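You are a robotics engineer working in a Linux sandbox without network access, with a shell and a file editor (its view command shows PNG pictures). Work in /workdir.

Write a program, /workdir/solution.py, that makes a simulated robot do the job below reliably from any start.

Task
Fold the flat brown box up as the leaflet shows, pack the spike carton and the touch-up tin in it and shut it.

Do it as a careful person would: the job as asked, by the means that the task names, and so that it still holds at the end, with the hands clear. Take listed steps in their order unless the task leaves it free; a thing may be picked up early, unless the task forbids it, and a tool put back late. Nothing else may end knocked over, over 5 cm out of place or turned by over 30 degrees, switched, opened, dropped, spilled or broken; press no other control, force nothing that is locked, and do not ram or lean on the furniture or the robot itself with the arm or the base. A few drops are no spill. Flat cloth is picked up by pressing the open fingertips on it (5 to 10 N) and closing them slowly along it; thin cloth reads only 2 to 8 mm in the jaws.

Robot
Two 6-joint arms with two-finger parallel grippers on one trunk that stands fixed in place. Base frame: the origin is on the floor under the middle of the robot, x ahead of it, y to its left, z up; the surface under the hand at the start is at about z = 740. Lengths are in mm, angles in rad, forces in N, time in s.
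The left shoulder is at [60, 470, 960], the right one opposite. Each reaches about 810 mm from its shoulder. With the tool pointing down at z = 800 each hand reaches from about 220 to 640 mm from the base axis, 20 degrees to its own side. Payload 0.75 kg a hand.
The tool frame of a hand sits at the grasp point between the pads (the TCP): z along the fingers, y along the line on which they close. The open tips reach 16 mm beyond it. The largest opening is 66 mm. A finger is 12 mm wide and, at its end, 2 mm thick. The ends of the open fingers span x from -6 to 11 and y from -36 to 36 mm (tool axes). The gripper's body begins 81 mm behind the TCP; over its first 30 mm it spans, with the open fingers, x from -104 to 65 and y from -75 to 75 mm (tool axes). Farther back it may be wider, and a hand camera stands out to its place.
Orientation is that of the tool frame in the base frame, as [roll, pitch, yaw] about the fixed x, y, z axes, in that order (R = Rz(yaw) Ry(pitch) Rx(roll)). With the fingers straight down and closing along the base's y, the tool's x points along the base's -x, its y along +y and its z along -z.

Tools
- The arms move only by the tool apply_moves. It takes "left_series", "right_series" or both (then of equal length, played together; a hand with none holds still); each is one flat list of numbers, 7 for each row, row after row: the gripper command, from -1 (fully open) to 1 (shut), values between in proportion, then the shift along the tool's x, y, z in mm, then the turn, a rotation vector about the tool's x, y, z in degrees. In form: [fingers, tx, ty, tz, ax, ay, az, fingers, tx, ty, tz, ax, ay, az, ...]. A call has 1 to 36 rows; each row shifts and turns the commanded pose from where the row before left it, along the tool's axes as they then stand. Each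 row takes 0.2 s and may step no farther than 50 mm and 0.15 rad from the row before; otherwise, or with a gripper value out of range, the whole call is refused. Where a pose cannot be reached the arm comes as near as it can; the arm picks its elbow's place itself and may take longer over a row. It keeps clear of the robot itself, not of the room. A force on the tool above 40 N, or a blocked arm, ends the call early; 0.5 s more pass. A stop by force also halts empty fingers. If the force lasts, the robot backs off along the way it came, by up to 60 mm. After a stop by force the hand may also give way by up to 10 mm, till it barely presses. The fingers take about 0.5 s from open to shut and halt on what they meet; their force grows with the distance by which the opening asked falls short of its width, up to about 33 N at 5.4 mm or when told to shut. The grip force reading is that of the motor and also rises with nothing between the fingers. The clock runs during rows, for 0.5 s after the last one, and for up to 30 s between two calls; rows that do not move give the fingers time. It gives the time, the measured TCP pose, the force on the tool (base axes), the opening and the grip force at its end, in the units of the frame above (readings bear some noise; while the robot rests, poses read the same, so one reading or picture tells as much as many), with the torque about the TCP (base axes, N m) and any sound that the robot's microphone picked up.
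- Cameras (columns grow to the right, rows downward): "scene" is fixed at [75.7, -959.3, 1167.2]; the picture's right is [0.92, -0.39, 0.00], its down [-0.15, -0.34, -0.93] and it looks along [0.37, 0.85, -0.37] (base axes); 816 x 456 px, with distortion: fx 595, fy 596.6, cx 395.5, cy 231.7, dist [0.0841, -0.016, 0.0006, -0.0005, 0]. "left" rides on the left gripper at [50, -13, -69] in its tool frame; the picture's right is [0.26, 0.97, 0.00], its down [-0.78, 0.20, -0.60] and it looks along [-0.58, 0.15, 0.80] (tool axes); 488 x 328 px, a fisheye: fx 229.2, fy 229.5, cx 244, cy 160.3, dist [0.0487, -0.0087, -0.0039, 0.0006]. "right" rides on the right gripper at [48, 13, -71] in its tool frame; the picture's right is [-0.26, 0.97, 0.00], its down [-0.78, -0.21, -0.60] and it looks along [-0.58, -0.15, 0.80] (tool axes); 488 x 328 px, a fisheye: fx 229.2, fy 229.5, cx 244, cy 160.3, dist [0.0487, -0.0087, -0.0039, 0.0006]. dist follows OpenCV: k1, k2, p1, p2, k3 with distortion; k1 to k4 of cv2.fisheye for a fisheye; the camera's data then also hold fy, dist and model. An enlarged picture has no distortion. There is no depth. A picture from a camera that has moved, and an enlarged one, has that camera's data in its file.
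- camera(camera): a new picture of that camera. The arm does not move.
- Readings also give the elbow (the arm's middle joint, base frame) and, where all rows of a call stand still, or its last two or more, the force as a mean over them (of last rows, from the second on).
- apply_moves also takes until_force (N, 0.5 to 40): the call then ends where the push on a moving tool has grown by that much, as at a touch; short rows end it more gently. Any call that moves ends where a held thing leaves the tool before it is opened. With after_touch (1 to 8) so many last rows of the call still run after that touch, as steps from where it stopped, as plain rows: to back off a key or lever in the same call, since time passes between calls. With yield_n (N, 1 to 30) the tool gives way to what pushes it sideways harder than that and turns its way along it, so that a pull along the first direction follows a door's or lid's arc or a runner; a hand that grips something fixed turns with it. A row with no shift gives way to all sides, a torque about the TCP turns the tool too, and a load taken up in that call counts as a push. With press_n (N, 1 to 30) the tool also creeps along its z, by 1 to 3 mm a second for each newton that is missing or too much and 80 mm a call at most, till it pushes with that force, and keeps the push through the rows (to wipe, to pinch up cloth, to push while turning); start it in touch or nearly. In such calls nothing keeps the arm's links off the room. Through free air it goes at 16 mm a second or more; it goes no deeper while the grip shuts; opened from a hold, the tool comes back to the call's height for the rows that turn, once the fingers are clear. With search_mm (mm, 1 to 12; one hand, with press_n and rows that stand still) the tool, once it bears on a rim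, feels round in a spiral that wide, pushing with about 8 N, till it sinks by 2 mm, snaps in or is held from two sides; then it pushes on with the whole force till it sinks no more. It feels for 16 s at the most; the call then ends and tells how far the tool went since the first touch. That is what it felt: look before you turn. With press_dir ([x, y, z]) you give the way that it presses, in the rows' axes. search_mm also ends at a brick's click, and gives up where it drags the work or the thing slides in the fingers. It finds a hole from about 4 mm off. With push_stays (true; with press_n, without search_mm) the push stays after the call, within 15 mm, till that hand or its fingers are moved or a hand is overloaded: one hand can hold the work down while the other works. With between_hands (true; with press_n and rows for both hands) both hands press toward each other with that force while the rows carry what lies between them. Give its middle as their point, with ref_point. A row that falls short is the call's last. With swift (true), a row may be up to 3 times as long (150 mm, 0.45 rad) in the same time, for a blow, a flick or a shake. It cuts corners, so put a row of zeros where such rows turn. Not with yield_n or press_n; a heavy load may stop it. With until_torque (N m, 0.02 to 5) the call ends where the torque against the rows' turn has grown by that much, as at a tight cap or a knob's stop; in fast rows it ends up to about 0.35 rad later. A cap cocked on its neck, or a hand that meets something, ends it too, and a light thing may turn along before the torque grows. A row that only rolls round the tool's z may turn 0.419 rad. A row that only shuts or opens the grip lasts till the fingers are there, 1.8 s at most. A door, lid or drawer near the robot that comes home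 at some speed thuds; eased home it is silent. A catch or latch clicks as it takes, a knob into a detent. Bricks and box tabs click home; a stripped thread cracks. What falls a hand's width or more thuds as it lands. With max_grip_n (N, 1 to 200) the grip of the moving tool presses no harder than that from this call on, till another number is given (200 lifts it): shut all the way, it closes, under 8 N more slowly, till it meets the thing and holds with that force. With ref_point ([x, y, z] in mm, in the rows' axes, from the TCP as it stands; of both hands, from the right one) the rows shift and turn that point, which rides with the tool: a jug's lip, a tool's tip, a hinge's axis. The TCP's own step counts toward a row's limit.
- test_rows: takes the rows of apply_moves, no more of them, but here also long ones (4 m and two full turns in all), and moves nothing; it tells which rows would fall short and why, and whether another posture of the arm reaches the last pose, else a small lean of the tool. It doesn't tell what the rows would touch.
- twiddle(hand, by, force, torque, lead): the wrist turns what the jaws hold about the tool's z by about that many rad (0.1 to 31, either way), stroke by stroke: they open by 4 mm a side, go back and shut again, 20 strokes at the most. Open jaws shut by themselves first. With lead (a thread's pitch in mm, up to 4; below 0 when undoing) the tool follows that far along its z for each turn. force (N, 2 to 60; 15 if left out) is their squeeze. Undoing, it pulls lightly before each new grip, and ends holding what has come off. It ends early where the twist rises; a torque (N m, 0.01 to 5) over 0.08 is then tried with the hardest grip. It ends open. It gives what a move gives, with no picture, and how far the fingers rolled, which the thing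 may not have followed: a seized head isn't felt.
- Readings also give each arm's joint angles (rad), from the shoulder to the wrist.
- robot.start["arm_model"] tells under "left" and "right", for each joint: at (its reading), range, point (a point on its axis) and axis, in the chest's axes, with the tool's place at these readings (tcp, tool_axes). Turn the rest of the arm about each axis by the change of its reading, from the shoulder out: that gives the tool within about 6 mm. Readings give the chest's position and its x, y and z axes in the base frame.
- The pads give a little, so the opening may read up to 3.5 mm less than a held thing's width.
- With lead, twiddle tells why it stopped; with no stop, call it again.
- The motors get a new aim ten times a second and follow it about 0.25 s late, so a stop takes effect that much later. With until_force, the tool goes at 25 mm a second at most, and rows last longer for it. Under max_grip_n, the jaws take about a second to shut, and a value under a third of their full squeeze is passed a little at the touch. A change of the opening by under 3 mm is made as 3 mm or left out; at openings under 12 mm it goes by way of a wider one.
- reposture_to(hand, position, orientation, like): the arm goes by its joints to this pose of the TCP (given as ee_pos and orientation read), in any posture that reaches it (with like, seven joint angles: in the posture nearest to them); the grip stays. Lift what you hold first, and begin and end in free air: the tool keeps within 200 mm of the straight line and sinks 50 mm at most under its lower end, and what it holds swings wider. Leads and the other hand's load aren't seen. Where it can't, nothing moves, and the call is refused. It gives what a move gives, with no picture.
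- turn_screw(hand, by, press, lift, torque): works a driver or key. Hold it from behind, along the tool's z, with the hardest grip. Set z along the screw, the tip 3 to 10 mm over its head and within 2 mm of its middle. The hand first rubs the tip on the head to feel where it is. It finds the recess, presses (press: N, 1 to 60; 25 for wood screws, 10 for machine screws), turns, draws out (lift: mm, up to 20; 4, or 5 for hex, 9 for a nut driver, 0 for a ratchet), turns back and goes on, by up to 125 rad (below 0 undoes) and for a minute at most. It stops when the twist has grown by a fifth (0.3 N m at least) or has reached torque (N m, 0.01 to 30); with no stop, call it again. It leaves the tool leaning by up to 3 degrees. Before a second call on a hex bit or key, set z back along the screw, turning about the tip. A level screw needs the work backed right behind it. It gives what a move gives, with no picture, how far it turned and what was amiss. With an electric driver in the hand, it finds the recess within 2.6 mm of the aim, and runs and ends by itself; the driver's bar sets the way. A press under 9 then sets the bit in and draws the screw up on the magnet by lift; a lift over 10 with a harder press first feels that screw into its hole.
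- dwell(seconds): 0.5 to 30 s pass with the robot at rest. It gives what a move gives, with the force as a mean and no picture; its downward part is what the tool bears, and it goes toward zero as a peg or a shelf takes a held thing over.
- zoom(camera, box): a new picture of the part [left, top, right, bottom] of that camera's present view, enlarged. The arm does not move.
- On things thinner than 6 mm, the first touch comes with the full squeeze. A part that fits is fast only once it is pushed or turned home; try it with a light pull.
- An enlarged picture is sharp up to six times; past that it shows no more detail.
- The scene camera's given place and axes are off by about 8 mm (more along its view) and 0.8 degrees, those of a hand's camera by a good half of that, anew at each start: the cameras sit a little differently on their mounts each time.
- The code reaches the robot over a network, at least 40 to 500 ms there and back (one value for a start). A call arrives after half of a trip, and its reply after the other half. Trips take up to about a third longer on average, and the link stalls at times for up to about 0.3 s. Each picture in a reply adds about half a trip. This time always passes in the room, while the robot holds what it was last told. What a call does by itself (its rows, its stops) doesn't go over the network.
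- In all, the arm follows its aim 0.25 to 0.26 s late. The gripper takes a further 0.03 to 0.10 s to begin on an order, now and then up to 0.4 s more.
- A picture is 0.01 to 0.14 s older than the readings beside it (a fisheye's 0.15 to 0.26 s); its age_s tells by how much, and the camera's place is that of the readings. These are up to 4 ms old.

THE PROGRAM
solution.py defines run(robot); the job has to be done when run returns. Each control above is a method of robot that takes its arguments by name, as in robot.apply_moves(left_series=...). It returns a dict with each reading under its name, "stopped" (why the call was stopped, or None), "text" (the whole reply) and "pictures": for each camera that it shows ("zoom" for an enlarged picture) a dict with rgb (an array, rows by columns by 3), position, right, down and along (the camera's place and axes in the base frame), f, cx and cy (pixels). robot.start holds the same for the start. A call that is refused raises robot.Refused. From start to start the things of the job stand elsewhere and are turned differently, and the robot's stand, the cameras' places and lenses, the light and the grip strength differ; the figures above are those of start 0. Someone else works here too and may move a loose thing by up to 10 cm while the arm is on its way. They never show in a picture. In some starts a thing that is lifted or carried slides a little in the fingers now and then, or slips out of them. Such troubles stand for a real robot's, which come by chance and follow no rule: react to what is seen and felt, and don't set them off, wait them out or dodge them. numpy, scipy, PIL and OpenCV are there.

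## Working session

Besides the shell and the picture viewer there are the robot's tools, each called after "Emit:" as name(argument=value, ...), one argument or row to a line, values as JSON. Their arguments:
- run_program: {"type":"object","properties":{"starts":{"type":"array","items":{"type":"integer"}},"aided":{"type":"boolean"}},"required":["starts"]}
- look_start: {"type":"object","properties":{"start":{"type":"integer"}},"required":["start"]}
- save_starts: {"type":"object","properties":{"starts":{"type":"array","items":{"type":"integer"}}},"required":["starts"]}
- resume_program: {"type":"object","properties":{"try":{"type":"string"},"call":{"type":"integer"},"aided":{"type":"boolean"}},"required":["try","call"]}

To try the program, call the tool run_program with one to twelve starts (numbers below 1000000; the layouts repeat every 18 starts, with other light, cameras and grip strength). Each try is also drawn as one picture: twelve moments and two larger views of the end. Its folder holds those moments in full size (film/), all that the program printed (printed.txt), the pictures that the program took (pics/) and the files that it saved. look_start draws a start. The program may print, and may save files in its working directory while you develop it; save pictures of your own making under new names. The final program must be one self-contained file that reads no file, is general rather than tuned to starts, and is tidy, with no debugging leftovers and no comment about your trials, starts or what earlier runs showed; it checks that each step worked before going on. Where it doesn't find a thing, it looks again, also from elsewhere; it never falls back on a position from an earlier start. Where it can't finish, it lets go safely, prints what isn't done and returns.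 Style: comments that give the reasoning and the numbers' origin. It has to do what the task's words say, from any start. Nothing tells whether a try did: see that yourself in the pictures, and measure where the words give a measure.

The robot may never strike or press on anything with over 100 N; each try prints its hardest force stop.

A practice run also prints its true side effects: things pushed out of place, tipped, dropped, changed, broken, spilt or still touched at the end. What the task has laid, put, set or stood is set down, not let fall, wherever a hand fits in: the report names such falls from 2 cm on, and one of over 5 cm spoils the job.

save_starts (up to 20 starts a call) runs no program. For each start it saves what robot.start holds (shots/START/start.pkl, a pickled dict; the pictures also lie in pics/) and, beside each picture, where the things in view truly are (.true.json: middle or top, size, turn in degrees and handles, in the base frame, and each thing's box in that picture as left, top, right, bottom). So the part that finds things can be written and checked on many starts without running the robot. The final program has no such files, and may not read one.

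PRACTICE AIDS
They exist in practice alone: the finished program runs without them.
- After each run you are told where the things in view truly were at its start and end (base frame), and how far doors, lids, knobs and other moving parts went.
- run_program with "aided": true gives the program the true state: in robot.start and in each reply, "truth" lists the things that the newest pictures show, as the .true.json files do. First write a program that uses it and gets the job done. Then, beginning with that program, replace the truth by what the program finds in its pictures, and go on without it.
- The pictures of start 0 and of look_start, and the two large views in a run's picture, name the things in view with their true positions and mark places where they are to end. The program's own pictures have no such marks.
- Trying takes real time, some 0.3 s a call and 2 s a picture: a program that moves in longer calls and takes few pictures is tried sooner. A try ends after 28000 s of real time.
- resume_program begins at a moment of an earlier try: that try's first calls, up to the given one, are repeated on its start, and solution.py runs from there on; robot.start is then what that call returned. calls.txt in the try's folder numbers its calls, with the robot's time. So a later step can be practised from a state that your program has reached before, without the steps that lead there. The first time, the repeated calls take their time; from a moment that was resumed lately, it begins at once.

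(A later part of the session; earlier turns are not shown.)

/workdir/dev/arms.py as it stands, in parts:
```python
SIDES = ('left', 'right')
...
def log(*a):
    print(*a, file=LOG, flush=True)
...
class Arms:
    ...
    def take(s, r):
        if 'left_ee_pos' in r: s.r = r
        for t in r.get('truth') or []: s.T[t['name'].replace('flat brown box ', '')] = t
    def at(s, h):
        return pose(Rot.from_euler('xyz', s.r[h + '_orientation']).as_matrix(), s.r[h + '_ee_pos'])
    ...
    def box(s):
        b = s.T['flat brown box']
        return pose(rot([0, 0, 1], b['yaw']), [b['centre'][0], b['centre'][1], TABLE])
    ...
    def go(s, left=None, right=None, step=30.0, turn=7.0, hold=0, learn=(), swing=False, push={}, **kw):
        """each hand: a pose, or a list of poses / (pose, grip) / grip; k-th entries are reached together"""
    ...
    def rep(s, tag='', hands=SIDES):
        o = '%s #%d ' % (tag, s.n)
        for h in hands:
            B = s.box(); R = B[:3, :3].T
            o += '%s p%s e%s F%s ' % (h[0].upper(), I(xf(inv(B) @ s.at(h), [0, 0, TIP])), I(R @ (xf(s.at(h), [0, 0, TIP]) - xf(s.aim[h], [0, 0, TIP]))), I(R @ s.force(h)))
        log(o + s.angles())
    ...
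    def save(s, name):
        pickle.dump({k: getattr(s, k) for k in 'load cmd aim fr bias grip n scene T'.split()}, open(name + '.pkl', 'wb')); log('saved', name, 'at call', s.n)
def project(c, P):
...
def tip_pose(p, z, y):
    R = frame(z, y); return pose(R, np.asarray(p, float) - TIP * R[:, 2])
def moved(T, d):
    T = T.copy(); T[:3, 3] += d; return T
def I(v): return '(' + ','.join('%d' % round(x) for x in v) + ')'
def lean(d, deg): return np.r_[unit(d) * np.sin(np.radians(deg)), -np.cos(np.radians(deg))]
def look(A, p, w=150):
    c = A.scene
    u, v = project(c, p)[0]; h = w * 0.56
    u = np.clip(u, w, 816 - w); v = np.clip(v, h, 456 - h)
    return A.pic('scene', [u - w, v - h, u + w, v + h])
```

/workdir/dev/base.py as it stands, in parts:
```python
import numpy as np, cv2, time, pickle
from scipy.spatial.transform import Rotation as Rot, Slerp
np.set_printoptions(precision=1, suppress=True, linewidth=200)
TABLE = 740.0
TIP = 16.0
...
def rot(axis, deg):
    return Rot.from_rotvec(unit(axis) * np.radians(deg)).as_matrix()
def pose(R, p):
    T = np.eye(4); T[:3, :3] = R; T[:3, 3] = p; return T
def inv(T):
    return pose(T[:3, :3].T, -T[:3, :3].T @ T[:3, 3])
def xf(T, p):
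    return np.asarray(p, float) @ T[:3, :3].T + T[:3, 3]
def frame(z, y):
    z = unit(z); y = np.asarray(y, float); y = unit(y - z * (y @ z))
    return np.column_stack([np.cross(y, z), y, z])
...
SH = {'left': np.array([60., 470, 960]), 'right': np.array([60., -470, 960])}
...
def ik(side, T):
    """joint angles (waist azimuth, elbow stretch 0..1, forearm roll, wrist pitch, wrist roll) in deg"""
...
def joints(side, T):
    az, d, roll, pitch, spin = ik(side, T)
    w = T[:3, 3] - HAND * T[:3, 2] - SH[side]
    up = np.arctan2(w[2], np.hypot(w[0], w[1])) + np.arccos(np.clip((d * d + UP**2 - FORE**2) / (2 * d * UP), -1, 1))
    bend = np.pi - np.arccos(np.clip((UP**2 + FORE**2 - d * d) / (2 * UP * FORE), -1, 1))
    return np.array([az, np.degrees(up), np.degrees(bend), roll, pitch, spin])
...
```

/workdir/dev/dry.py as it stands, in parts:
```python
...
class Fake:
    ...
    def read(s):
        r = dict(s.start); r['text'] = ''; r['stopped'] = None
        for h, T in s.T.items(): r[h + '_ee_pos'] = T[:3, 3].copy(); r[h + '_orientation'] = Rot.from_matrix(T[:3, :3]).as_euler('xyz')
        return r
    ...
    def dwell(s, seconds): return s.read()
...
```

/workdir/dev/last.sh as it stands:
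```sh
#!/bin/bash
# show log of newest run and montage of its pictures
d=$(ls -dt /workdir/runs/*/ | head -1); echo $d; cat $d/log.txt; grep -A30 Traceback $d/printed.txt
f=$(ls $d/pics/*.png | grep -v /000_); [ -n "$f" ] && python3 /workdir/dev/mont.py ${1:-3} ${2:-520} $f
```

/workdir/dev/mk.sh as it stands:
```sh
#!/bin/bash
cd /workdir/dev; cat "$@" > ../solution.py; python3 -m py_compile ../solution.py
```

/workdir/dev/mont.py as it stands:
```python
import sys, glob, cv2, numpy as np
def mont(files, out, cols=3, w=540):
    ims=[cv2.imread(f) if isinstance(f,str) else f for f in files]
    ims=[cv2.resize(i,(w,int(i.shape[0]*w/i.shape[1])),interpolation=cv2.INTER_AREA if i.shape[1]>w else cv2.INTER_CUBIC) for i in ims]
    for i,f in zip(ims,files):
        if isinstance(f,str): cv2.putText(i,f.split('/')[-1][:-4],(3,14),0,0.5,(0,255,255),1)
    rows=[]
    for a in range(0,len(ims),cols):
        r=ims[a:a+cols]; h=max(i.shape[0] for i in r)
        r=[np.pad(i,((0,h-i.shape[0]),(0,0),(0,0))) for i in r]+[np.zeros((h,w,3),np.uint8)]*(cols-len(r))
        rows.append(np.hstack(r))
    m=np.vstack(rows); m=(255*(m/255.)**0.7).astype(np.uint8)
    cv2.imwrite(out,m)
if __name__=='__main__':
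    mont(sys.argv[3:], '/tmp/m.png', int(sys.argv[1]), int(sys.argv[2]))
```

```bash
cd /workdir/dev; cat e9.py; cat e10.py; cat ../runs/014_start3/log.txt | head -60; cat /tmp/g.py
```

```text
def run(robot):
    A = Arms(robot)
    E = np.array([-10, -191.]); d = np.array([0, 1.])
    B = A.box(); Rb = B[:3, :3]
    H = lambda h: B @ tip_pose([-10, -10, h], lean([-0.5, -0.85], 30), [-0.85, 0.5, 0])
    def L(s, h, tilt=20):
        T = B @ tip_pose([*(E + s * d), h], lean(d, tilt), [-d[0], -d[1], 0]); return moved(T, -33 * T[:3, 1])
    def C(t):
        t = np.radians(t); return 110 - 53 * np.cos(t) - 7 * np.cos(2 * t) - 50 * np.cos(3 * t), 53 * np.sin(t) + 7 * np.sin(2 * t) + 50 * np.sin(3 * t)
    A.go(right=(H(80), 1), left=L(-12, 80), swing=True); A.go(right=H(20), left=L(-12, 20), learn=True)
    A.go(right=H(4), left=L(-12, 10), step=4)
    A.go(right=H(2), hold=4, push={'right': [0, 0, -18]}); A.rep('hold')
    for top in (15, 22, 30):
        B = A.box(); log('---', top)
        A.go(left=[L(-12, 15), L(-8, 1.5)], step=3); A.rep('down', ['left'])
        A.go(left=L(3, 1.5), step=3, push={'left': Rb @ [*(3 * d), 0]}); A.rep('push', ['left'])
        for a in np.arange(5, top + 4, 5).clip(0, top):
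            s, h = C(a); g = np.radians(min(a * 2, 60))
            A.go(left=L(3 + s, h + 4), step=4, push={'left': Rb @ [*(4 * d * np.cos(g)), 1 - 4 * np.sin(g)]}); A.rep('a%d' % a, ['left'])
        look(A, xf(B, [*E, 30]), 130)
        A.go(left=L(s - 10, h + 25), push={'left': [0, 0, 0]}); A.go(left=L(-25, h + 25)); A.rep('released', ['left'])
        if A.T['inner wall']['now'] > 4: break
    look(A, xf(B, [*E, 30]), 130)
    A.save('s1')
def run(robot):
    A = Arms(robot, '/workdir/dev/s1.pkl')
    B = A.box(); Rb = B[:3, :3]; d = np.array([0, 1.])
    H = lambda h: B @ tip_pose([20, 45, h], lean([-0.5, -0.85], 35), [-0.85, 0.5, 0])
    def L(y, h, tilt): return B @ tip_pose([-30, y, h], lean(d, tilt), [0, -1, 0])
    def C(a, r=42):
        t = np.radians(a); return L(-81.5 - r * np.cos(t) - 2 * np.sin(t), 2 + r * np.sin(t), 62)
    A.go(right=[moved(A.aim['right'], [0, 0, 30]), H(30), H(3)], push={'right': [0, 0, 0]}, step=10); A.go(right=H(2), hold=3, push={'right': [0, 0, -20]})
    A.go(left=[(L(-230, 100, 20), 1), L(-230, 60, 62)], swing=True); A.go(left=L(-220, 22, 62), learn=True); A.rep('pre')
    A.go(left=L(-150, 18, 62), step=10); A.rep('under', ['left'])
    A.go(left=[C(40), C(50)], step=8); A.rep('50', ['left']); last = 50
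    for top in (60, 90, 120, 140):
        A.go(left=[C(a) for a in np.arange(last, top + 1, 10)], step=8); A.rep('top%d' % top, ['left'])
        look(A, xf(B, [0, -80, 40]), 130)
        last = top - 50
        A.go(left=[C(a) for a in np.arange(top, max(last, 25) - 1, -10)], step=8); A.rep('back', ['left'])
        last = max(last, 30)
    A.go(left=L(-200, 60, 62)); A.rep('off', [])
    for t in (3, 10, 30):
        A.take(robot.dwell(seconds=t)); A.rep('dwell', [])
hold #4 L p(-10,-173,20) e(0,-1,-1) F(0,1,2) R p(-13,-10,1) e(-3,0,-1) F(3,2,18) box(442,9,741) y-164 t0 
--- 15
down #5 L p(-12,-169,14) e(-2,-1,1) F(6,-10,11) box(442,9,741) y-164 t0 
push #6 L p(-13,-161,14) e(-3,-4,1) F(5,-14,12) box(442,9,741) y-164 t0 
a5 #7 L p(-13,-160,27) e(-3,-5,-7) F(-2,-6,-5) box(442,9,741) y-164 t0 FW=4 IW=2 WT=3 
a10 #8 L p(-12,-155,44) e(-2,-6,-8) F(1,-7,-3) box(442,9,741) y-164 t0 FW=8 IW=8 WT=9 
a15 #9 L p(-12,-146,60) e(-2,-7,-8) F(0,-8,-3) box(442,9,741) y-164 t0 FW=10 IW=14 WT=17 
released #12 L p(-11,-186,84) e(-1,-1,-5) F(-4,5,-3) box(442,9,741) y-164 t0 IW=-1 WT=2 
--- 22
down #13 L p(-11,-169,14) e(-1,-1,1) F(7,-11,13) box(442,9,741) y-164 t0 IW=-1 WT=2 
push #14 L p(-14,-161,14) e(-4,-4,1) F(7,-14,14) box(442,9,741) y-164 t0 IW=-1 WT=2 
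a5 #15 L p(-14,-160,27) e(-4,-5,-7) F(-1,-5,-4) box(442,9,741) y-164 t0 FW=3 IW=2 WT=6 
a10 #16 L p(-13,-155,43) e(-3,-6,-9) F(0,-7,-4) box(442,9,741) y-164 t0 FW=6 IW=8 WT=12 
a15 #17 L p(-13,-146,59) e(-3,-6,-8) F(-1,-7,-2) box(442,9,741) y-164 t0 FW=9 IW=14 WT=20 
a20 #18 L p(-4,-123,76) e(6,4,-6) F(0,0,-5) box(442,9,741) y-164 t0 IW=-2 WT=7 
a22 #19 L p(-4,-117,82) e(6,4,-4) F(4,-5,0) box(442,9,741) y-164 t0 IW=-2 WT=7 
released #22 L p(-11,-186,101) e(-1,-1,-6) F(-4,5,-2) box(442,9,741) y-164 t0 IW=-2 WT=7 
--- 30
down #23 L p(-11,-170,14) e(-1,-2,1) F(7,-12,13) box(442,9,741) y-164 t0 IW=-2 WT=7 
push #24 L p(-14,-160,14) e(-4,-3,1) F(4,-10,9) box(442,9,741) y-164 t0 IW=-2 WT=7 
a5 #25 L p(-11,-156,29) e(-1,-1,-5) F(-2,-3,-5) box(442,9,741) y-164 t0 FW=3 IW=3 WT=13 
a10 #26 L p(-11,-150,45) e(-1,-1,-7) F(-3,-3,-4) box(442,9,741) y-164 t0 FW=8 IW=6 WT=18 
a15 #27 L p(-11,-142,60) e(-1,-2,-8) F(-1,-2,-5) box(442,9,741) y-164 t0 FW=14 IW=9 WT=23 
a20 #28 L p(-10,-129,74) e(0,-2,-7) F(-1,-4,-3) box(442,9,741) y-164 t0 FW=19 IW=12 WT=28 
a25 #29 L p(-10,-114,86) e(0,-2,-5) F(3,-8,1) box(442,9,741) y-164 t0 FW=30 IW=12 WT=29 
a30 #30 L p(-10,-100,92) e(0,-4,-6) F(3,-8,1) box(442,9,741) y-164 t0 FW=41 IW=11 WT=28 
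released #33 L p(-10,-184,112) e(0,1,-7) F(-4,5,-1) box(442,9,741) y-164 t0 FW=14 WT=12 
saved s1 at call 34
exec(open('base.py').read()); exec(open('arms.py').read().replace("open('log.txt', 'w')","None"))
ims=[]
xs=np.arange(850,100,-3.);ys=np.arange(500,-700,-3.)
Y,X=np.meshgrid(ys,xs); P=np.stack([X,Y,X*0+741],-1).reshape(-1,3)
for i in range(18):
    s=pickle.load(open(f'../shots/{i}/start.pkl','rb')); c=s['pictures']['scene']
    uv=project(c,P).reshape(X.shape+(2,)).astype(np.float32); 
    D=P-c['position']; uv[((D@c['along'])/np.linalg.norm(D,axis=1)<0.65).reshape(X.shape)]=-9
    im=cv2.remap(c['rgb'][...,::-1].copy(),uv[...,0],uv[...,1],cv2.INTER_LINEAR)
    for x in range(200,900,200): cv2.line(im,(0,(850-x)//3),(400,(850-x)//3),(255,255,0),1)
    for y in range(-400,500,400): cv2.line(im,((500-y)//3,0),((500-y)//3,250),(255,255,0),1)
    cv2.putText(im,str(i),(3,15),0,0.6,(0,255,255),2); ims.append(im)
from mont import mont
mont(ims,'/tmp/m.png',4,400)
```

View /workdir/start0/pics/000_scene.png

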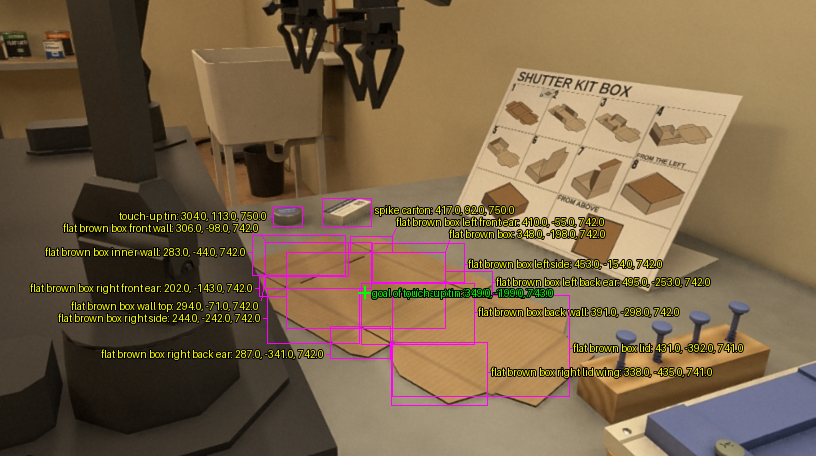

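```bash
cd /workdir/dev; cat mont.py; sed -i '1i import sys; sys.path.insert(0,"/workdir/dev")' /tmp/g.py; python3 /tmp/g.py; ls -la /tmp/m.png
```

```text
import sys, glob, cv2, numpy as np
def mont(files, out, cols=3, w=540):
    ims=[cv2.imread(f) if isinstance(f,str) else f for f in files]
    ims=[cv2.resize(i,(w,int(i.shape[0]*w/i.shape[1])),interpolation=cv2.INTER_AREA if i.shape[1]>w else cv2.INTER_CUBIC) for i in ims]
    for i,f in zip(ims,files):
        if isinstance(f,str): cv2.putText(i,f.split('/')[-1][:-4],(3,14),0,0.5,(0,255,255),1)
    rows=[]
    for a in range(0,len(ims),cols):
        r=ims[a:a+cols]; h=max(i.shape[0] for i in r)
        r=[np.pad(i,((0,h-i.shape[0]),(0,0),(0,0))) for i in r]+[np.zeros((h,w,3),np.uint8)]*(cols-len(r))
        rows.append(np.hstack(r))
    m=np.vstack(rows); m=(255*(m/255.)**0.7).astype(np.uint8)
    cv2.imwrite(out,m)
if __name__=='__main__':
    mont(sys.argv[3:], '/tmp/m.png', int(sys.argv[1]), int(sys.argv[2]))
-rw-r--r-- 1 agent agent 2075174 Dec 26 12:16 /tmp/m.png
```

View /tmp/m.png

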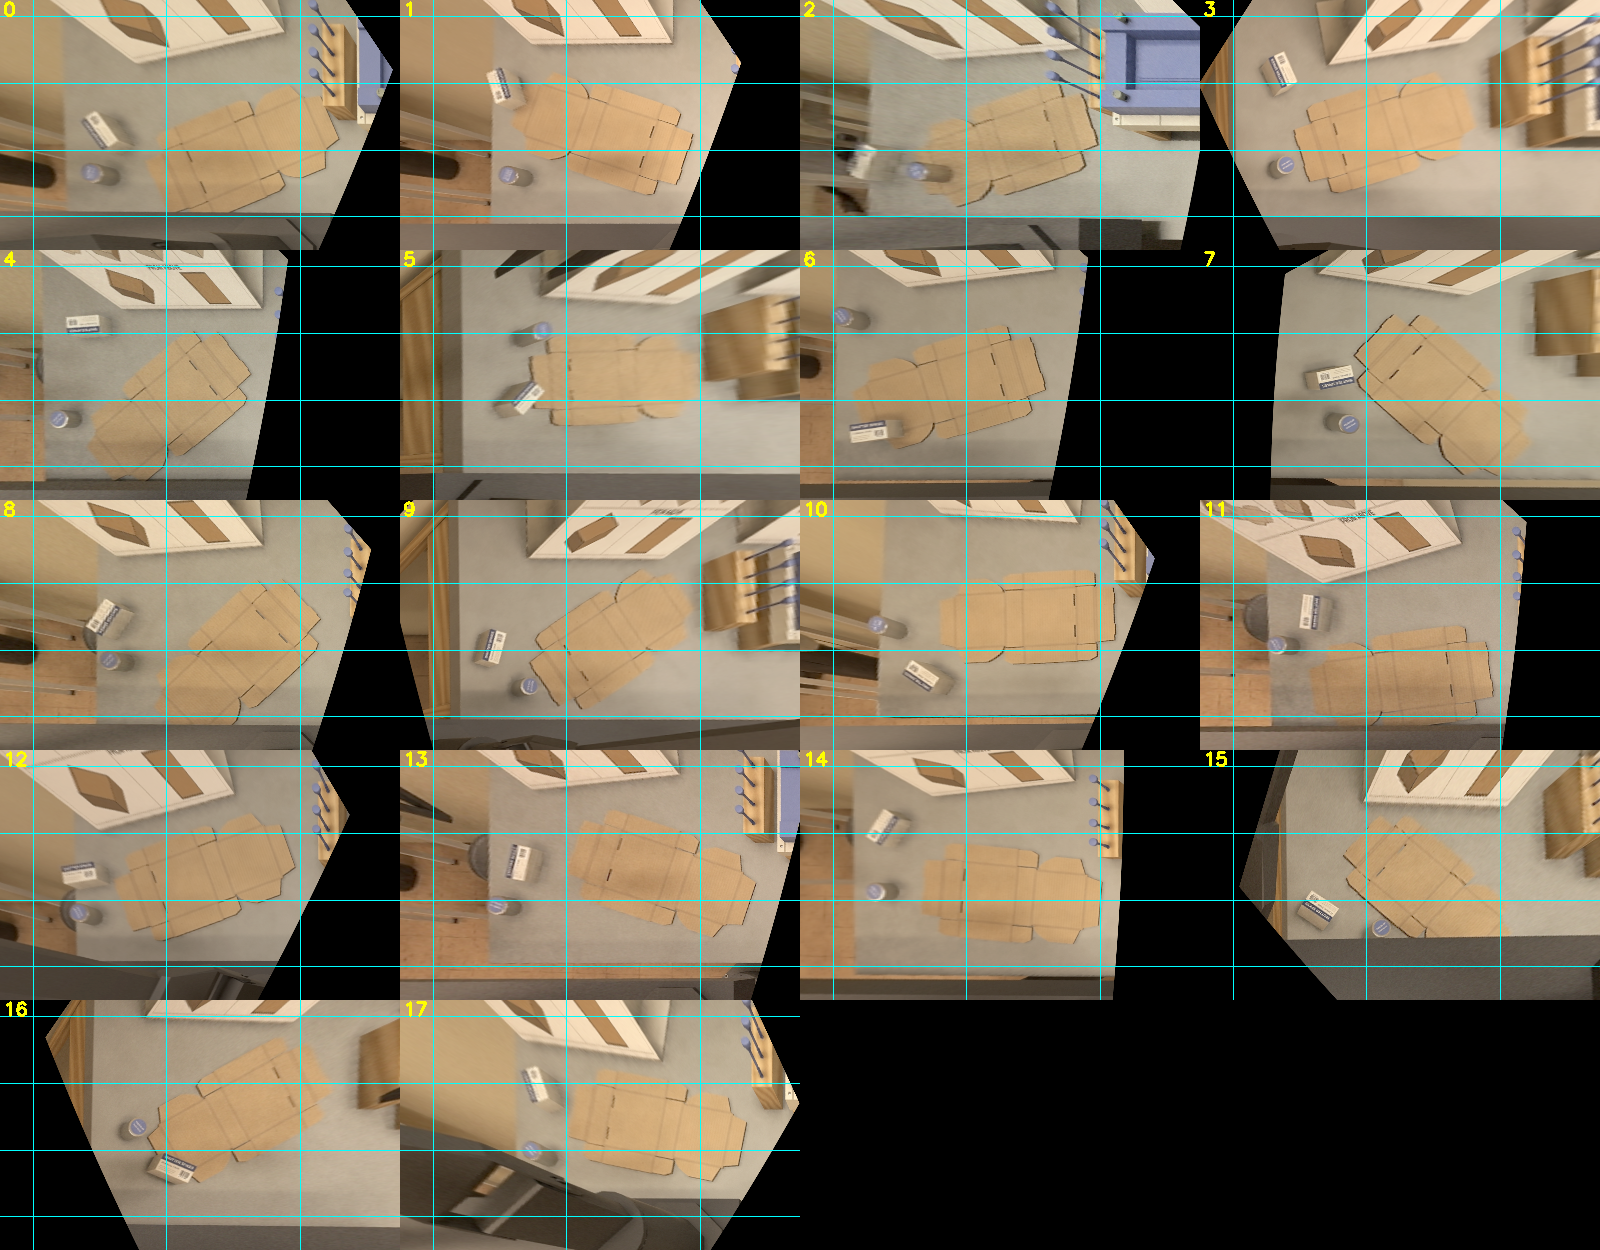

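```bash
cd /workdir/dev; cat > /tmp/g2.py <<'E'
import sys; sys.path.insert(0,"/workdir/dev")
exec(open('base.py').read()); exec(open('arms.py').read().replace("open('log.txt', 'w')","None"))
import json
for i in range(18):
    s=pickle.load(open(f'../shots/{i}/start.pkl','rb')); c=s['pictures']['scene']
    xs=np.arange(400,50,-1.); 
    out=[]
    for y in (-150,150):
        P=np.stack([xs,xs*0+y,xs*0+741],-1); uv=project(c,P).astype(np.float32)
        g=cv2.remap(c['rgb'].astype(np.float32).mean(2),uv[None,:,0],uv[None,:,1],cv2.INTER_LINEAR)[0]
        d=g[:-4]-g[4:]; k=np.argmax(d*(g[4:]>1)); out.append((int(xs[k+2]),int(d[k])))
    xa=out[0][0]; p=np.array(c['position'])
    print(i,I(p),out,[round(p[0]+(xa-p[0])*(p[2]-z)/(p[2]-741)) for z in (800,833)])
for j in s['arm_model']['left']['joints'] if 'joints' in s['arm_model']['left'] else [s['arm_model']['left']]: print(j)
E
python3 /tmp/g2.py
```

```text
0 (76,-959,1167) [(214, 57), (216, 45)] [195, 184]
1 (137,-786,1135) [(180, 76), (180, 54)] [174, 170]
2 (179,-1260,1088) [(198, 64), (200, 48)] [195, 193]
3 (72,749,1148) [(203, 72), (204, 57)] [184, 173]
4 (318,-750,1221) [(320, 68), (164, 51)] [320, 320]
5 (157,1200,1092) [(180, 74), (397, 52)] [176, 174]
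6 (359,-774,1145) [(154, 40), (152, 62)] [184, 201]
7 (454,767,1075) [(143, 82), (167, 65)] [198, 229]
8 (179,-925,1214) [(177, 37), (349, 42)] [177, 177]
9 (62,1070,1337) [(193, 61), (193, 51)] [180, 173]
10 (138,-883,1100) [(206, 84), (321, 105)] [195, 189]
11 (279,-806,1241) [(175, 19), (175, 16)] [187, 194]
12 (37,-803,1210) [(219, 61), (218, 44)] [196, 183]
13 (227,-1002,1265) [(166, 41), (165, 48)] [173, 177]
14 (443,-842,1227) [(162, 42), (164, 61)] [196, 215]
15 (-183,506,1137) [(289, 71), (380, 140)] [219, 179]
16 (166,673,1170) [(176, 53), (240, 64)] [175, 174]
17 (-65,-916,1117) [(273, 74), (377, 63)] [220, 190]
{'at': [0.92328, 0.36896, 0.0, 1.17304, -0.00017, 1.61705, 0.91944], 'range': [[-3.05433, 3.05433], [-1.81514, 1.22173], [0.0, 0.0], [0.03491, 3.10669], [-3.05433, 3.05433], [-1.8326, 2.19911], [-3.05433, 3.05433]], 'point': [[60.0, 470.0, -48.0], [60.0, 470.0, 0.0], [60.0, 470.0, 0.0], [158.8, 339.4, 258.3], [279.3, 180.0, 264.1], [339.6, 100.2, 267.0], [338.6, 101.7, 162.3]], 'axis': [[0.0, 0.0, -1.0], [0.7976, 0.6032, 0.0], [0.0, 0.0, 0.0], [0.7976, 0.6032, 0.0], [-0.6029, 0.7973, -0.0289], [0.7976, 0.6032, 0.0003], [0.0103, -0.014, 0.9998]], 'slides': [False, False, False, False, False, False, False], 'tcp': [337.7, 103.0, 67.3], 'tool_axes': [[-1.0, 0.003, 0.0095], [0.0031, 0.9999, 0.014], [-0.0095, 0.014, -0.9999]]}
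```

```bash
cd /workdir/dev
cat > geo.py <<'E'
# panel: parent, point on the hinge, outward direction when flat, outline (flat blank, mm)
def mirrored(P): return [(-x, y) for x, y in P][::-1]
def both(P): return P + mirrored(P)
PANELS = {'floor': (None, (0, 0), (0, 1), both([(86.5, -81.5), (86.5, 81.5)])),
          'front': ('floor', (0, -81.5), (0, -1), both([(86.5, -134.6), (86.5, -81.5)])),
          'top': ('front', (0, -134.6), (0, -1), both([(80, -141.5), (80, -134.6)])),
          'inner': ('top', (0, -141.5), (0, -1), both([(78, -191), (78, -141.5)])),
          'back': ('floor', (0, 81.5), (0, 1), both([(86.5, 81.5), (86.5, 134.6)])),
          'lid': ('back', (0, 134.6), (0, 1), both([(82, 134.6), (82, 287.5)])),
          'flap': ('lid', (0, 287.5), (0, 1), both([(78, 287.5), (78, 315), (62, 331.5)]))}
for s_, n_ in ((1, 'R'), (-1, 'L')):
    m_ = (lambda P: P) if s_ > 0 else mirrored
    PANELS['side' + n_] = ('floor', (86.5 * s_, 0), (s_, 0), m_([(86.5, -78.3), (140, -78.3), (140, 78.3), (86.5, 78.3)]))
    PANELS['fear' + n_] = ('side' + n_, (113 * s_, -78.3), (0, -1), m_([(88, -137), (126, -137), (138, -125), (138, -78.3), (88, -78.3)]))
    PANELS['bear' + n_] = ('side' + n_, (113 * s_, 78.3), (0, 1), m_([(88, 78.3), (138, 78.3), (138, 125), (126, 137), (88, 137)]))
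    PANELS['wing' + n_] = ('lid', (82 * s_, 214), (s_, 0), m_([(82, 142), (110, 160), (123, 195), (123, 260), (105, 285), (82, 285)]))
TRUE = {'front': 'front wall', 'top': 'wall top', 'inner': 'inner wall', 'back': 'back wall', 'lid': 'lid', 'flap': 'lid flap',
        'sideR': 'right side', 'sideL': 'left side', 'fearR': 'right front ear', 'fearL': 'left front ear',
        'bearR': 'right back ear', 'bearL': 'left back ear', 'wingR': 'right lid wing', 'wingL': 'left lid wing'}
MID = 1.5
def placed(ang):
    """box-frame transform of each panel's flat coordinates for the given fold angles"""
    out = {'floor': np.eye(4)}
    for n, (par, h, d, _) in PANELS.items():
        if par:
            R = rot([d[1], -d[0], 0], ang.get(n, 0)); h = np.array([*h, MID])
            out[n] = out[par] @ pose(R, h - R @ h)
    return out
def fill(P, step):
    P = np.array(P, float); pts = []
    for a, b in zip(P, np.roll(P, -1, 0)):
        pts += list(np.linspace(a, b, int(np.linalg.norm(b - a) / step) + 2)[:-1])
    lo, hi = P.min(0), P.max(0)
    for x in np.arange(lo[0] + step, hi[0] - step / 2, step):
        for y in np.arange(lo[1] + step, hi[1] - step / 2, step):
            if cv2.pointPolygonTest(P.astype(np.float32), (x, y), False) > 0: pts.append((x, y))
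    return np.c_[np.array(pts), np.full(len(pts), MID)]
CLOUD = {n: fill(p[3], 12) for n, p in PANELS.items()}
def card(B, ang, skip=()):
    Ts = placed(ang); P = np.vstack([xf(Ts[n], CLOUD[n]) for n in PANELS if n not in skip])
    return xf(B, P[P[:, 2] > 6])
def balls(w):
    """the hand as spheres (x, y, z, radius; tool frame) at opening w: fingers first, then the body"""
    f = [(2, 2, 12, 5), (2, 4, 2, 7), (1, 8, -12, 10), (7, 13, -32, 12), (-7, 13, -32, 12), (14, 15, -55, 14), (-14, 15, -55, 14), (16, 18, -75, 16), (-16, 18, -75, 16)]
    f = [(x, s * (y + w / 2), z, r) for s in (1, -1) for x, y, z, r in f]
    b = [(x, y, -97, 18) for x in (-12, 12) for y in (-58, -30, 0, 30, 58)]
    b += [(50, 0, -72, 24), (45, 0, -98, 22), (-80, 0, -112, 30), (-50, 0, -115, 28), (0, 0, -130, 44), (0, 0, -165, 42), (0, 0, -200, 44)]
    return np.array(f + b, float)
NF = 18
def body(h, T, w):
    S = balls(w); P = xf(T, S[:, :3]); q = joints(h, T)
    az, e = np.radians([q[0], q[1] - q[2]]); fx = np.array([np.cos(e) * np.cos(az), np.cos(e) * np.sin(az), np.sin(e)])
    return np.r_[np.c_[P, S[:, 3]], [[*(P[-1] - k * fx), 36] for k in (50, 100, 150, 200)]]
def gap(S, U):
    return (cdist(S[:, :3], U[:, :3]) - S[:, 3:] - U[:, 3]).min()
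def ease(h, T):
    """how far (about mm) the pose is from the arm's limits"""
    az, d, roll, pitch, spin = ik(h, T)
    return min(595 - d, d - 180, 2 * (pitch - 18), 2 * (120 - pitch), 2 * (110 - abs(roll)), 2 * (165 - abs(spin)))
def room(S):
    """clearance of the hand's body from the table, the robot's base plate and the leaflet"""
    b = S[NF:]
    plate = np.hypot(np.maximum(S[:, 0] - 190, 0), np.maximum(S[:, 2] - 835, 0)) - S[:, 3]
    return min((b[:, 2] - b[:, 3] - TABLE).min(), plate.min(), (650 + 0.3 * (S[:, 2] - TABLE) - S[:, 0] - S[:, 3]).min())
def finger(p, z, out, flip, w=66):
    """pose with the tip of the finger on the side `out` at p"""
    R = frame(z, flip * np.asarray(out, float))
    return pose(R, np.asarray(p, float) - TIP * R[:, 2] - flip * w / 2 * R[:, 1] - 2 * R[:, 0])
def holder(h, spots, swept, pts, w=0):
    """best pose of a closed hand with its tip on one of the spots, clear of the spheres swept by the other"""
    best = (-1e9, None)
    for p, cost in spots:
        for tilt, az in [(0, 0)] + [(t, a) for t in (15, 30, 40) for a in range(0, 360, 30)]:
            z = lean([np.cos(np.radians(az)), np.sin(np.radians(az))], tilt)
            if ease(h, tip_pose(p, z, np.cross(p - SH[h], [0, 0, -1]))) < max(best[0], 0): continue
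            for r in range(0, 360, 45):
                T = tip_pose(p, z, [np.cos(np.radians(r)), np.sin(np.radians(r)), 0]); S = body(h, T, w)
                m = min(ease(h, T), room(S), 35)
                if m - cost - tilt / 10 < best[0]: continue
                m = min(m, gap(S, swept) - 10)
                if len(pts): m = min(m, (cdist(S[:, :3], pts) - S[:, 3:]).min() + 10)
                m -= cost + tilt / 10
                if m > best[0]: best = (m, T)
    return best
OTHER = {'left': 'right', 'right': 'left'}
def true_angles(A):
    return {n: A.T[t]['now'] for n, t in TRUE.items() if t in A.T and 'now' in A.T[t]}
E
sed -i 's/^from scipy.spatial.transform import Rotation as Rot, Slerp/from scipy.spatial.transform import Rotation as Rot\nfrom scipy.spatial.distance import cdist/' base.py
cat > e11.py <<'E'
def plan_flap(B, ang, name, R, alongs, spots, top=120, tilt=20):
    par, H, d, _ = PANELS[name]; d = np.array([*d, 0.]); a = np.cross(d, [0, 0, 1]); F = B @ placed(ang)[par]
    cands = []
    for h in SIDES:
        for u in alongs:
            for side in (-30, -15, 0, 15, 30):
                for flip in (1, -1):
                    def L(s, z, t=tilt, u=u, side=side, flip=flip):
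                        Rs = rot(d, side)
                        return F @ finger(np.array([*H, 0]) + u * a + s * d + [0, 0, z], Rs @ lean(-d[:2], t), d, flip)
                    Ts = [L(R + 10, 0), L(R * 0.7, R * 0.7), L(0, R), L(R * np.cos(np.radians(top)), R * 0.6)]
                    S = [body(h, T, 66) for T in Ts]
                    m = min(min(ease(h, T) for T in Ts), min(room(s) for s in S), 40) - abs(side) / 6
                    cands.append((m, h, L, np.vstack(S), u, side, flip))
    cands.sort(key=lambda c: -c[0]); best = (-1e9,)
    pts = np.vstack([card(B, {**ang, name: t}) for t in (60, 90, top)])
    for m, h, L, S, u, side, flip in cands[:14]:
        if m < best[0]: break
        k, T = holder(OTHER[h], [(xf(F, np.array([*H, 3]) + u * a - s * d), c) for s, c in spots], S, pts)
        if min(m, k) > best[0]: best = (min(m, k), h, L, T, u, side, flip)
    log('plan', name, 'margin %.0f' % best[0], best[1], best[4:], 'holder', I(xf(inv(B) @ best[3], [0, 0, TIP])), np.round(best[3][:3, 2], 2))
    return best[1:4] + (F[:3, :3] @ d,)
def run(robot):
    A = Arms(robot); B = A.box(); name = 'sideR'; R = 53.5
    h, L, Hd, d = plan_flap(B, {}, name, R, (-40, 0, 40), [(80, 0), (120, 2), (150, 4)]); o = OTHER[h]
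    up = np.array([0, 0, 1.])
    A.go(**{o: (moved(Hd, [0, 0, 80]), 1), h: L(R + 12, 80)}, swing=True); A.go(**{o: moved(Hd, [0, 0, 18]), h: L(R + 12, 20)}, learn=True)
    A.go(**{o: moved(Hd, [0, 0, 1]), h: L(R + 12, 10)}, step=4)
    A.go(**{o: moved(Hd, [0, 0, -1])}, hold=4, push={o: -22 * up + 2 * d}); A.rep('hold')
    now = lambda: A.T[TRUE[name]]['now']
    def arc(t, r, lead=0): t = np.radians(t); return L(r * np.cos(t), r * np.sin(t) + lead)
    for F in (4, 7):
        A.go(**{h: [L(R + 12, 15), L(R + 8, 1.5)]}, step=3); A.rep('down', [h])
        A.go(**{h: L(R - 2, 1.5)}, step=3, push={h: -F * d}); A.rep('push')
        for t in (8, 16, 24, 32, 40, 50):
            g = np.radians(t)
            A.go(**{h: arc(t, R - 2, 3)}, step=4, push={h: -F * (np.cos(g) * d + np.sin(g) * up) + 1.5 * (np.cos(g) * up - np.sin(g) * d)}); A.rep('a%d' % t, [h])
        look(A, xf(B, [100, 0, 30]), 130)
        A.go(**{h: L(R + 14, 50)}, push={h: [0, 0, 0]}); A.rep('released', [h])
        if now() > 8: break
    A.save('s1')
    if now() < 8: return
    for top in (60, 75, 90, 105, 120, 135):
        t0 = now()
        A.go(**{h: L(R + 14, max(5, R * np.sin(np.radians(t0)) - 18))}, step=10)
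        A.go(**{h: [arc(t, R - 14) for t in np.arange(max(t0 - 15, 10), top + 1, 5)]}, step=10); A.rep('top%d' % top, [h])
        if top in (90, 135): look(A, xf(B, [100, 0, 30]), 130)
        A.go(**{h: [arc(t, R - 14) for t in np.arange(top, top - 50, -10)] + [L(R + 14, 30)]}, step=10); A.rep('   rest', [])
    for t in (3, 20):
        A.take(robot.dwell(seconds=t)); A.rep('dwell', [])
    A.save('s2')
E
./mk.sh base.py arms.py geo.py e11.py; time python3 dry.py 3
```

```text
dry ok
plan sideR margin 19 right (0, 0, 1) holder (-64,0,3) [-0.  -0.6 -0.8]

real	0m1.914s
user	0m1.937s
sys	0m0.088s
```

Emit:
run_program(
  starts=[3],
  aided=true,
)

```text
start 3: the program ran to its end; ended at 37 s after 24 calls; force stops 0; side effects: kit box is still touched; picture: runs/016_start3/film.png
truly, at the start (base frame, mm): flat brown box middle [442.0, 9.0, 742.0], turned -164.0 degrees; spike carton middle [620.0, 271.0, 750.0], turned 24.0 degrees; flat brown box inside top [442.0, 8.0, 743.0], turned -164.0 degrees; touch-up tin middle [347.0, 264.0, 750.0], turned 120.0 degrees; flat brown box right side middle [333.0, -23.0, 742.0], turned to -0.0 degrees (shut 90.0, open 0.0); flat brown box right front ear middle [303.0, 81.0, 742.0], turned to -0.0 degrees (shut 90.0, open 0.0); flat brown box right back ear middle [364.0, -126.0, 742.0], turned to -0.0 degrees (shut 90.0, open 0.0); flat brown box inner wall middle [395.0, 170.0, 742.0], turned to 0.0 degrees (shut 90.0, open 0.0); flat brown box wall top middle [403.0, 142.0, 742.0], turned to -0.0 degrees (shut 90.0, open 0.0); flat brown box front wall middle [411.0, 113.0, 742.0], turned to 0.0 degrees (shut 90.0, open 0.0); flat brown box back wall middle [473.0, -94.0, 742.0], turned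 to -0.1 degrees (shut 90.0, open 0.0); flat brown box right lid wing middle [404.0, -225.0, 741.0], turned to -0.0 degrees (shut 90.0, open 0.0); flat brown box left front ear middle [520.0, 144.0, 742.0], turned to -0.0 degrees (shut 90.0, open 0.0); flat brown box left side middle [551.0, 41.0, 742.0], turned to -0.0 degrees (shut 90.0, open 0.0); flat brown box lid middle [502.0, -193.0, 741.0], turned to 0.1 degrees (shut 90.0, open 0.0); flat brown box left back ear middle [581.0, -62.0, 742.0], turned to -0.0 degrees (shut 90.0, open 0.0)
truly, at the end (base frame, mm): flat brown box middle [443.0, 8.0, 741.0], turned -164.0 degrees; spike carton middle [620.0, 271.0, 750.0], turned 24.0 degrees; flat brown box inside top [444.0, 6.0, 743.0], turned -164.0 degrees; touch-up tin middle [347.0, 264.0, 750.0], turned 120.0 degrees; flat brown box left side middle [552.0, 40.0, 741.0], turned to 0.1 degrees (shut 90.0, open 0.0); flat brown box right side middle [335.0, -24.0, 742.0], turned to 0.0 degrees (shut 90.0, open 0.0); flat brown box left front ear middle [522.0, 143.0, 742.0], turned to 0.0 degrees (shut 90.0, open 0.0); flat brown box front wall middle [413.0, 112.0, 742.0], turned to 0.0 degrees (shut 90.0, open 0.0); flat brown box left back ear middle [582.0, -64.0, 742.0], turned to 0.1 degrees (shut 90.0, open 0.0); flat brown box right front ear middle [305.0, 79.0, 742.0], turned to 0.0 degrees (shut 90.0, open 0.0); flat brown box back wall middle [474.0, -96.0, 741.0], turned to 0.1 degrees (shut 90.0, open 0.0); flat brown box right back ear middle [365.0, -127.0, 742.0], turned to 0.1 degrees (shut 90.0, open 0.0); flat brown box wall top middle [405.0, 140.0, 742.0], turned to -0.0 degrees (shut 90.0, open 0.0); flat brown box inner wall middle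 [396.0, 169.0, 742.0], turned to -0.0 degrees (shut 90.0, open 0.0); flat brown box left lid wing middle [602.0, -169.0, 742.0], turned to 0.0 degrees (shut 90.0, open 0.0); flat brown box lid middle [503.0, -195.0, 742.0], turned to -0.1 degrees (shut 90.0, open 0.0)
truly, parts that move: flat brown box right side turns from 90 (shut) to 0 (open) degrees: -0 at the start, -0 to 6.9 on the way, 0 at the end; flat brown box right front ear turns from 90 (shut) to 0 (open) degrees: -0 at the start, -0 to -0 on the way, 0 at the end; flat brown box right back ear turns from 90 (shut) to 0 (open) degrees: -0 at the start, -0 to 0.1 on the way, 0.1 at the end; flat brown box inner wall turns from 90 (shut) to 0 (open) degrees: 0 at the start, 0 to 0 on the way, -0 at the end; flat brown box wall top turns from 90 (shut) to 0 (open) degrees: -0 at the start, -0 to -0 on the way, -0 at the end; flat brown box front wall turns from 90 (shut) to 0 (open) degrees: 0 at the start, 0 to 0 on the way, 0 at the end; flat brown box back wall turns from 90 (shut) to 0 (open) degrees: -0.1 at the start, -0.1 to 0.1 on the way, 0.1 at the end; flat brown box right lid wing turns from 90 (shut) to 0 (open) degrees: -0 at the start, -0 to -0 on the way, -0 at the end
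```

```bash
cd /workdir/dev; ./last.sh
```

```text
/workdir/runs/016_start3/
plan sideR margin 19 right (0, 0, 1) holder (-64,0,3) [-0.  -0.6 -0.8]
hold #4 L p(-65,3,9) e(-2,4,7) F(-4,2,30) R p(123,-2,19) e(2,2,-3) F(1,2,2) box(443,8,741) y-164 t0 
down #5 R p(117,-3,12) e(-1,0,-1) F(3,5,2) box(443,8,741) y-164 t0 
push #6 L p(-65,3,9) e(-2,4,7) F(-3,2,30) R p(107,2,12) e(-1,5,-1) F(11,6,2) box(443,8,741) y-164 t0 
a8 #7 R p(97,10,18) e(-10,13,-3) F(-1,0,-4) box(443,8,741) y-164 t0 RS=1 
a16 #8 R p(96,9,24) e(-10,12,-4) F(0,1,-4) box(443,8,741) y-164 t0 RS=1 
a24 #9 R p(94,10,30) e(-10,13,-6) F(0,0,-4) box(443,8,741) y-164 t0 RS=1 
a32 #10 R p(91,9,35) e(-9,12,-7) F(0,0,-4) box(443,8,741) y-164 t0 RS=1 
a40 #11 R p(87,9,41) e(-8,12,-7) F(1,1,-4) box(443,8,741) y-164 t0 RS=1 
a50 #12 R p(82,9,48) e(-7,12,-6) F(1,1,-3) box(443,8,741) y-164 t0 RS=1 
released #14 R p(126,-3,54) e(2,0,-8) F(-6,-7,-4) box(443,8,741) y-164 t0 RS=1 
down #15 R p(118,-3,12) e(1,0,-1) F(4,4,2) box(443,8,741) y-164 t0 RS=1 
push #16 L p(-65,3,9) e(-2,4,7) F(-2,2,30) R p(107,2,12) e(-1,5,-1) F(17,9,4) box(443,8,741) y-164 t0 
a8 #17 R p(107,2,14) e(-1,5,-8) F(6,-2,-6) box(443,8,741) y-164 t0 RS=2 
a16 #18 R p(106,2,18) e(0,5,-10) F(7,-1,-7) box(443,8,741) y-164 t0 RS=7 
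a24 #19 R p(84,19,31) e(-19,22,-5) F(0,1,-4) box(443,8,741) y-164 t0 
a32 #20 R p(84,17,35) e(-16,20,-7) F(1,-1,-4) box(443,8,741) y-164 t0 
a40 #21 R p(82,15,40) e(-14,18,-8) F(1,1,-4) box(443,8,741) y-164 t0 
a50 #22 R p(79,14,45) e(-11,17,-8) F(2,3,-3) box(443,8,741) y-164 t0 
released #24 R p(127,-4,55) e(3,-1,-6) F(-5,-8,-3) box(443,8,741) y-164 t0 
saved s1 at call 24
```

```bash
cd /workdir/dev
python3 - <<'E'
s=open('e11.py').read()
open('plan.py','w').write(s[:s.index('def run(')])
E
cat > e12.py <<'E'
up = np.array([0, 0, 1.])
def trial(A, name, R, alongs, spots, pushes, tops):
    B = A.box(); log('=====', name)
    h, L, Hd, d = plan_flap(B, true_angles(A), name, R, alongs, spots); o = OTHER[h]
    A.go(**{o: (moved(Hd, [0, 0, 90]), 1), h: (L(R + 12, 90), -1)}, swing=True); A.go(**{o: moved(Hd, [0, 0, 18]), h: L(R + 12, 20)}, learn=True)
    A.go(**{o: moved(Hd, [0, 0, 4]), h: L(R + 12, -4)}, step=3); A.rep('touch')
    z0 = -4 + A.at(h)[2, 3] - A.aim[h][2, 3]; log('z0', z0)
    A.go(**{o: moved(Hd, [0, 0, 2]), h: L(R + 12, 12)}, hold=2, push={o: -22 * up}); A.rep('hold')
    now = lambda: A.T[TRUE[name]]['now']
    def arc(t, r, lead=0): t = np.radians(t); return L(r * np.cos(t), r * np.sin(t) + lead)
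    for F in pushes:
        log('-- push', F)
        A.go(**{h: [L(R + 12, 15), L(R + 6, z0 - 2)]}, step=3)
        A.go(**{h: L(R - 2, z0 - 1), o: A.aim[o]}, step=2, push={h: -F * d, o: -22 * up + 0.4 * F * d}); A.rep('push')
        for t in (6, 12, 18, 26, 36, 48):
            g = np.radians(t); was = now()
            A.go(**{h: arc(t, R - 2, 7)}, step=4, push={h: -F * (np.cos(g) * d + np.sin(g) * up) + 0.3 * F * (np.cos(g) * up - np.sin(g) * d)}); A.rep('a%d' % t, [h])
            if now() < was - 1 or (t > 10 and now() < 2): break
        A.go(**{h: L(R + 14, 50), o: A.aim[o]}, push={h: [0, 0, 0], o: -22 * up}); A.rep('released', [h])
        if now() > 8: break
    if now() > 8:
        for top in tops:
            t0 = now()
            A.go(**{h: L(R + 14, max(z0 + 1, R * np.sin(np.radians(t0)) - 18))}, step=10)
            A.go(**{h: [arc(t, R - 14) for t in np.arange(max(t0 - 15, 10), top + 1, 5)]}, step=10); A.rep('top%d' % top, [h])
            if top in (135,): look(A, xf(B, [100, 0, 30]), 130)
            A.go(**{h: [arc(t, R - 14) for t in np.arange(top, max(top - 80, 30), -10)] + [L(R + 14, 30)]}, step=10); A.rep('   rest', [])
        for t in (3, 20):
            A.take(A.robot.dwell(seconds=t)); A.rep('dwell', [])
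    A.go(**{h: moved(A.aim[h], [0, 0, 110]), o: moved(A.aim[o], [0, 0, 130])}, push={h: [0, 0, 0], o: [0, 0, 0]})
def run(robot):
    A = Arms(robot)
    trial(A, 'sideR', 53.5, (-40, 0, 40), [(80, 0), (120, 2), (150, 4)], (10, 14, 18), (60, 75, 90, 105, 120, 135))
    A.save('s1')
    if A.T['right side']['now'] < 8:
        trial(A, 'fearR', 58.7, (0,), [(80, 0), (120, 2), (140, 4)], (4, 7), (60, 75, 90, 105, 120, 135))
E
./mk.sh base.py arms.py geo.py plan.py e12.py; time python3 dry.py 3; grep plan /tmp/dry/log.txt
```

```text
dry ok
===== sideR

plan sideR margin 19 right (0, 0, 1) holder (-64,0,3) [-0.  -0.6 -0.8]
plan fearR margin 27 left (0, 30, 1) holder (113,62,3) [-0.3  0.6 -0.8]
real	0m3.202s
user	0m3.127s
sys	0m0.131s
```

Emit:
run_program(
  starts=[3],
  aided=true,
)

```text
start 3: the program ran to its end; ended at 113 s after 41 calls; force stops 0; side effects: none; picture: runs/017_start3/film.png
truly, at the start (base frame, mm): flat brown box middle [442.0, 9.0, 742.0], turned -164.0 degrees; spike carton middle [620.0, 271.0, 750.0], turned 24.0 degrees; flat brown box inside top [442.0, 8.0, 743.0], turned -164.0 degrees; touch-up tin middle [347.0, 264.0, 750.0], turned 120.0 degrees; flat brown box right side middle [333.0, -23.0, 742.0], turned to -0.0 degrees (shut 90.0, open 0.0); flat brown box right front ear middle [303.0, 81.0, 742.0], turned to -0.0 degrees (shut 90.0, open 0.0); flat brown box right back ear middle [364.0, -126.0, 742.0], turned to -0.0 degrees (shut 90.0, open 0.0); flat brown box inner wall middle [395.0, 170.0, 742.0], turned to 0.0 degrees (shut 90.0, open 0.0); flat brown box wall top middle [403.0, 142.0, 742.0], turned to -0.0 degrees (shut 90.0, open 0.0); flat brown box front wall middle [411.0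, 113.0, 742.0], turned to 0.0 degrees (shut 90.0, open 0.0); flat brown box back wall middle [473.0, -94.0, 742.0], turned to -0.1 degrees (shut 90.0, open 0.0); flat brown box right lid wing middle [404.0, -225.0, 741.0], turned to -0.0 degrees (shut 90.0, open 0.0); flat brown box left front ear middle [520.0, 144.0, 742.0], turned to -0.0 degrees (shut 90.0, open 0.0); flat brown box left side middle [551.0, 41.0, 742.0], turned to -0.0 degrees (shut 90.0, open 0.0); flat brown box lid middle [502.0, -193.0, 741.0], turned to 0.1 degrees (shut 90.0, open 0.0); flat brown box left back ear middle [581.0, -62.0, 742.0], turned to -0.0 degrees (shut 90.0, open 0.0)
truly, at the end (base frame, mm): flat brown box middle [434.0, 19.0, 741.0], turned -162.0 degrees; spike carton middle [620.0, 271.0, 750.0], turned 24.0 degrees; flat brown box inside top [435.0, 18.0, 743.0], turned -162.0 degrees; touch-up tin middle [347.0, 264.0, 750.0], turned 120.0 degrees; flat brown box right side middle [341.0, -11.0, 765.0], turned to 63.4 degrees (shut 90.0, open 0.0); flat brown box left side middle [542.0, 54.0, 742.0], turned to 0.2 degrees (shut 90.0, open 0.0); flat brown box right back ear middle [374.0, -113.0, 765.0], turned to 0.0 degrees (shut 90.0, open 0.0); flat brown box left back ear middle [575.0, -48.0, 742.0], turned to 0.3 degrees (shut 90.0, open 0.0); flat brown box left front ear middle [509.0, 156.0, 742.0], turned to 0.2 degrees (shut 90.0, open 0.0); flat brown box back wall middle [468.0, -84.0, 742.0], turned to 0.0 degrees (shut 90.0, open 0.0); flat brown box right front ear middle [308.0, 91.0, 765.0], turned to 0.0 degrees (shut 90.0, open 0.0); flat brown box front wall middle [401.0, 122.0, 742.0], turned to 0.0 degrees (shut 90.0, open 0.0); flat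 brown box wall top middle [392.0, 151.0, 742.0], turned to -0.0 degrees (shut 90.0, open 0.0); flat brown box inner wall middle [383.0, 179.0, 742.0], turned to -0.0 degrees (shut 90.0, open 0.0); flat brown box left lid wing middle [598.0, -153.0, 742.0], turned to 0.0 degrees (shut 90.0, open 0.0); flat brown box lid middle [500.0, -182.0, 742.0], turned to -0.0 degrees (shut 90.0, open 0.0)
truly, parts that move: flat brown box right side turns from 90 (shut) to 0 (open) degrees: -0 at the start, -0 to 123.7 on the way, 63.4 at the end; flat brown box right front ear turns from 90 (shut) to 0 (open) degrees: -0 at the start, -0 to -0 on the way, 0 at the end; flat brown box right back ear turns from 90 (shut) to 0 (open) degrees: -0 at the start, -0 to 0.1 on the way, 0 at the end; flat brown box inner wall turns from 90 (shut) to 0 (open) degrees: 0 at the start, 0 to 0 on the way, -0 at the end; flat brown box wall top turns from 90 (shut) to 0 (open) degrees: -0 at the start, -0 to -0 on the way, -0 at the end; flat brown box front wall turns from 90 (shut) to 0 (open) degrees: 0 at the start, 0 to 0 on the way, 0 at the end; flat brown box back wall turns from 90 (shut) to 0 (open) degrees: -0.1 at the start, -0.1 to 0.1 on the way, 0 at the end; flat brown box right lid wing turns from 90 (shut) to 0 (open) degrees: -0 at the start, -0 to -0 on the way, -0 at the end
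```

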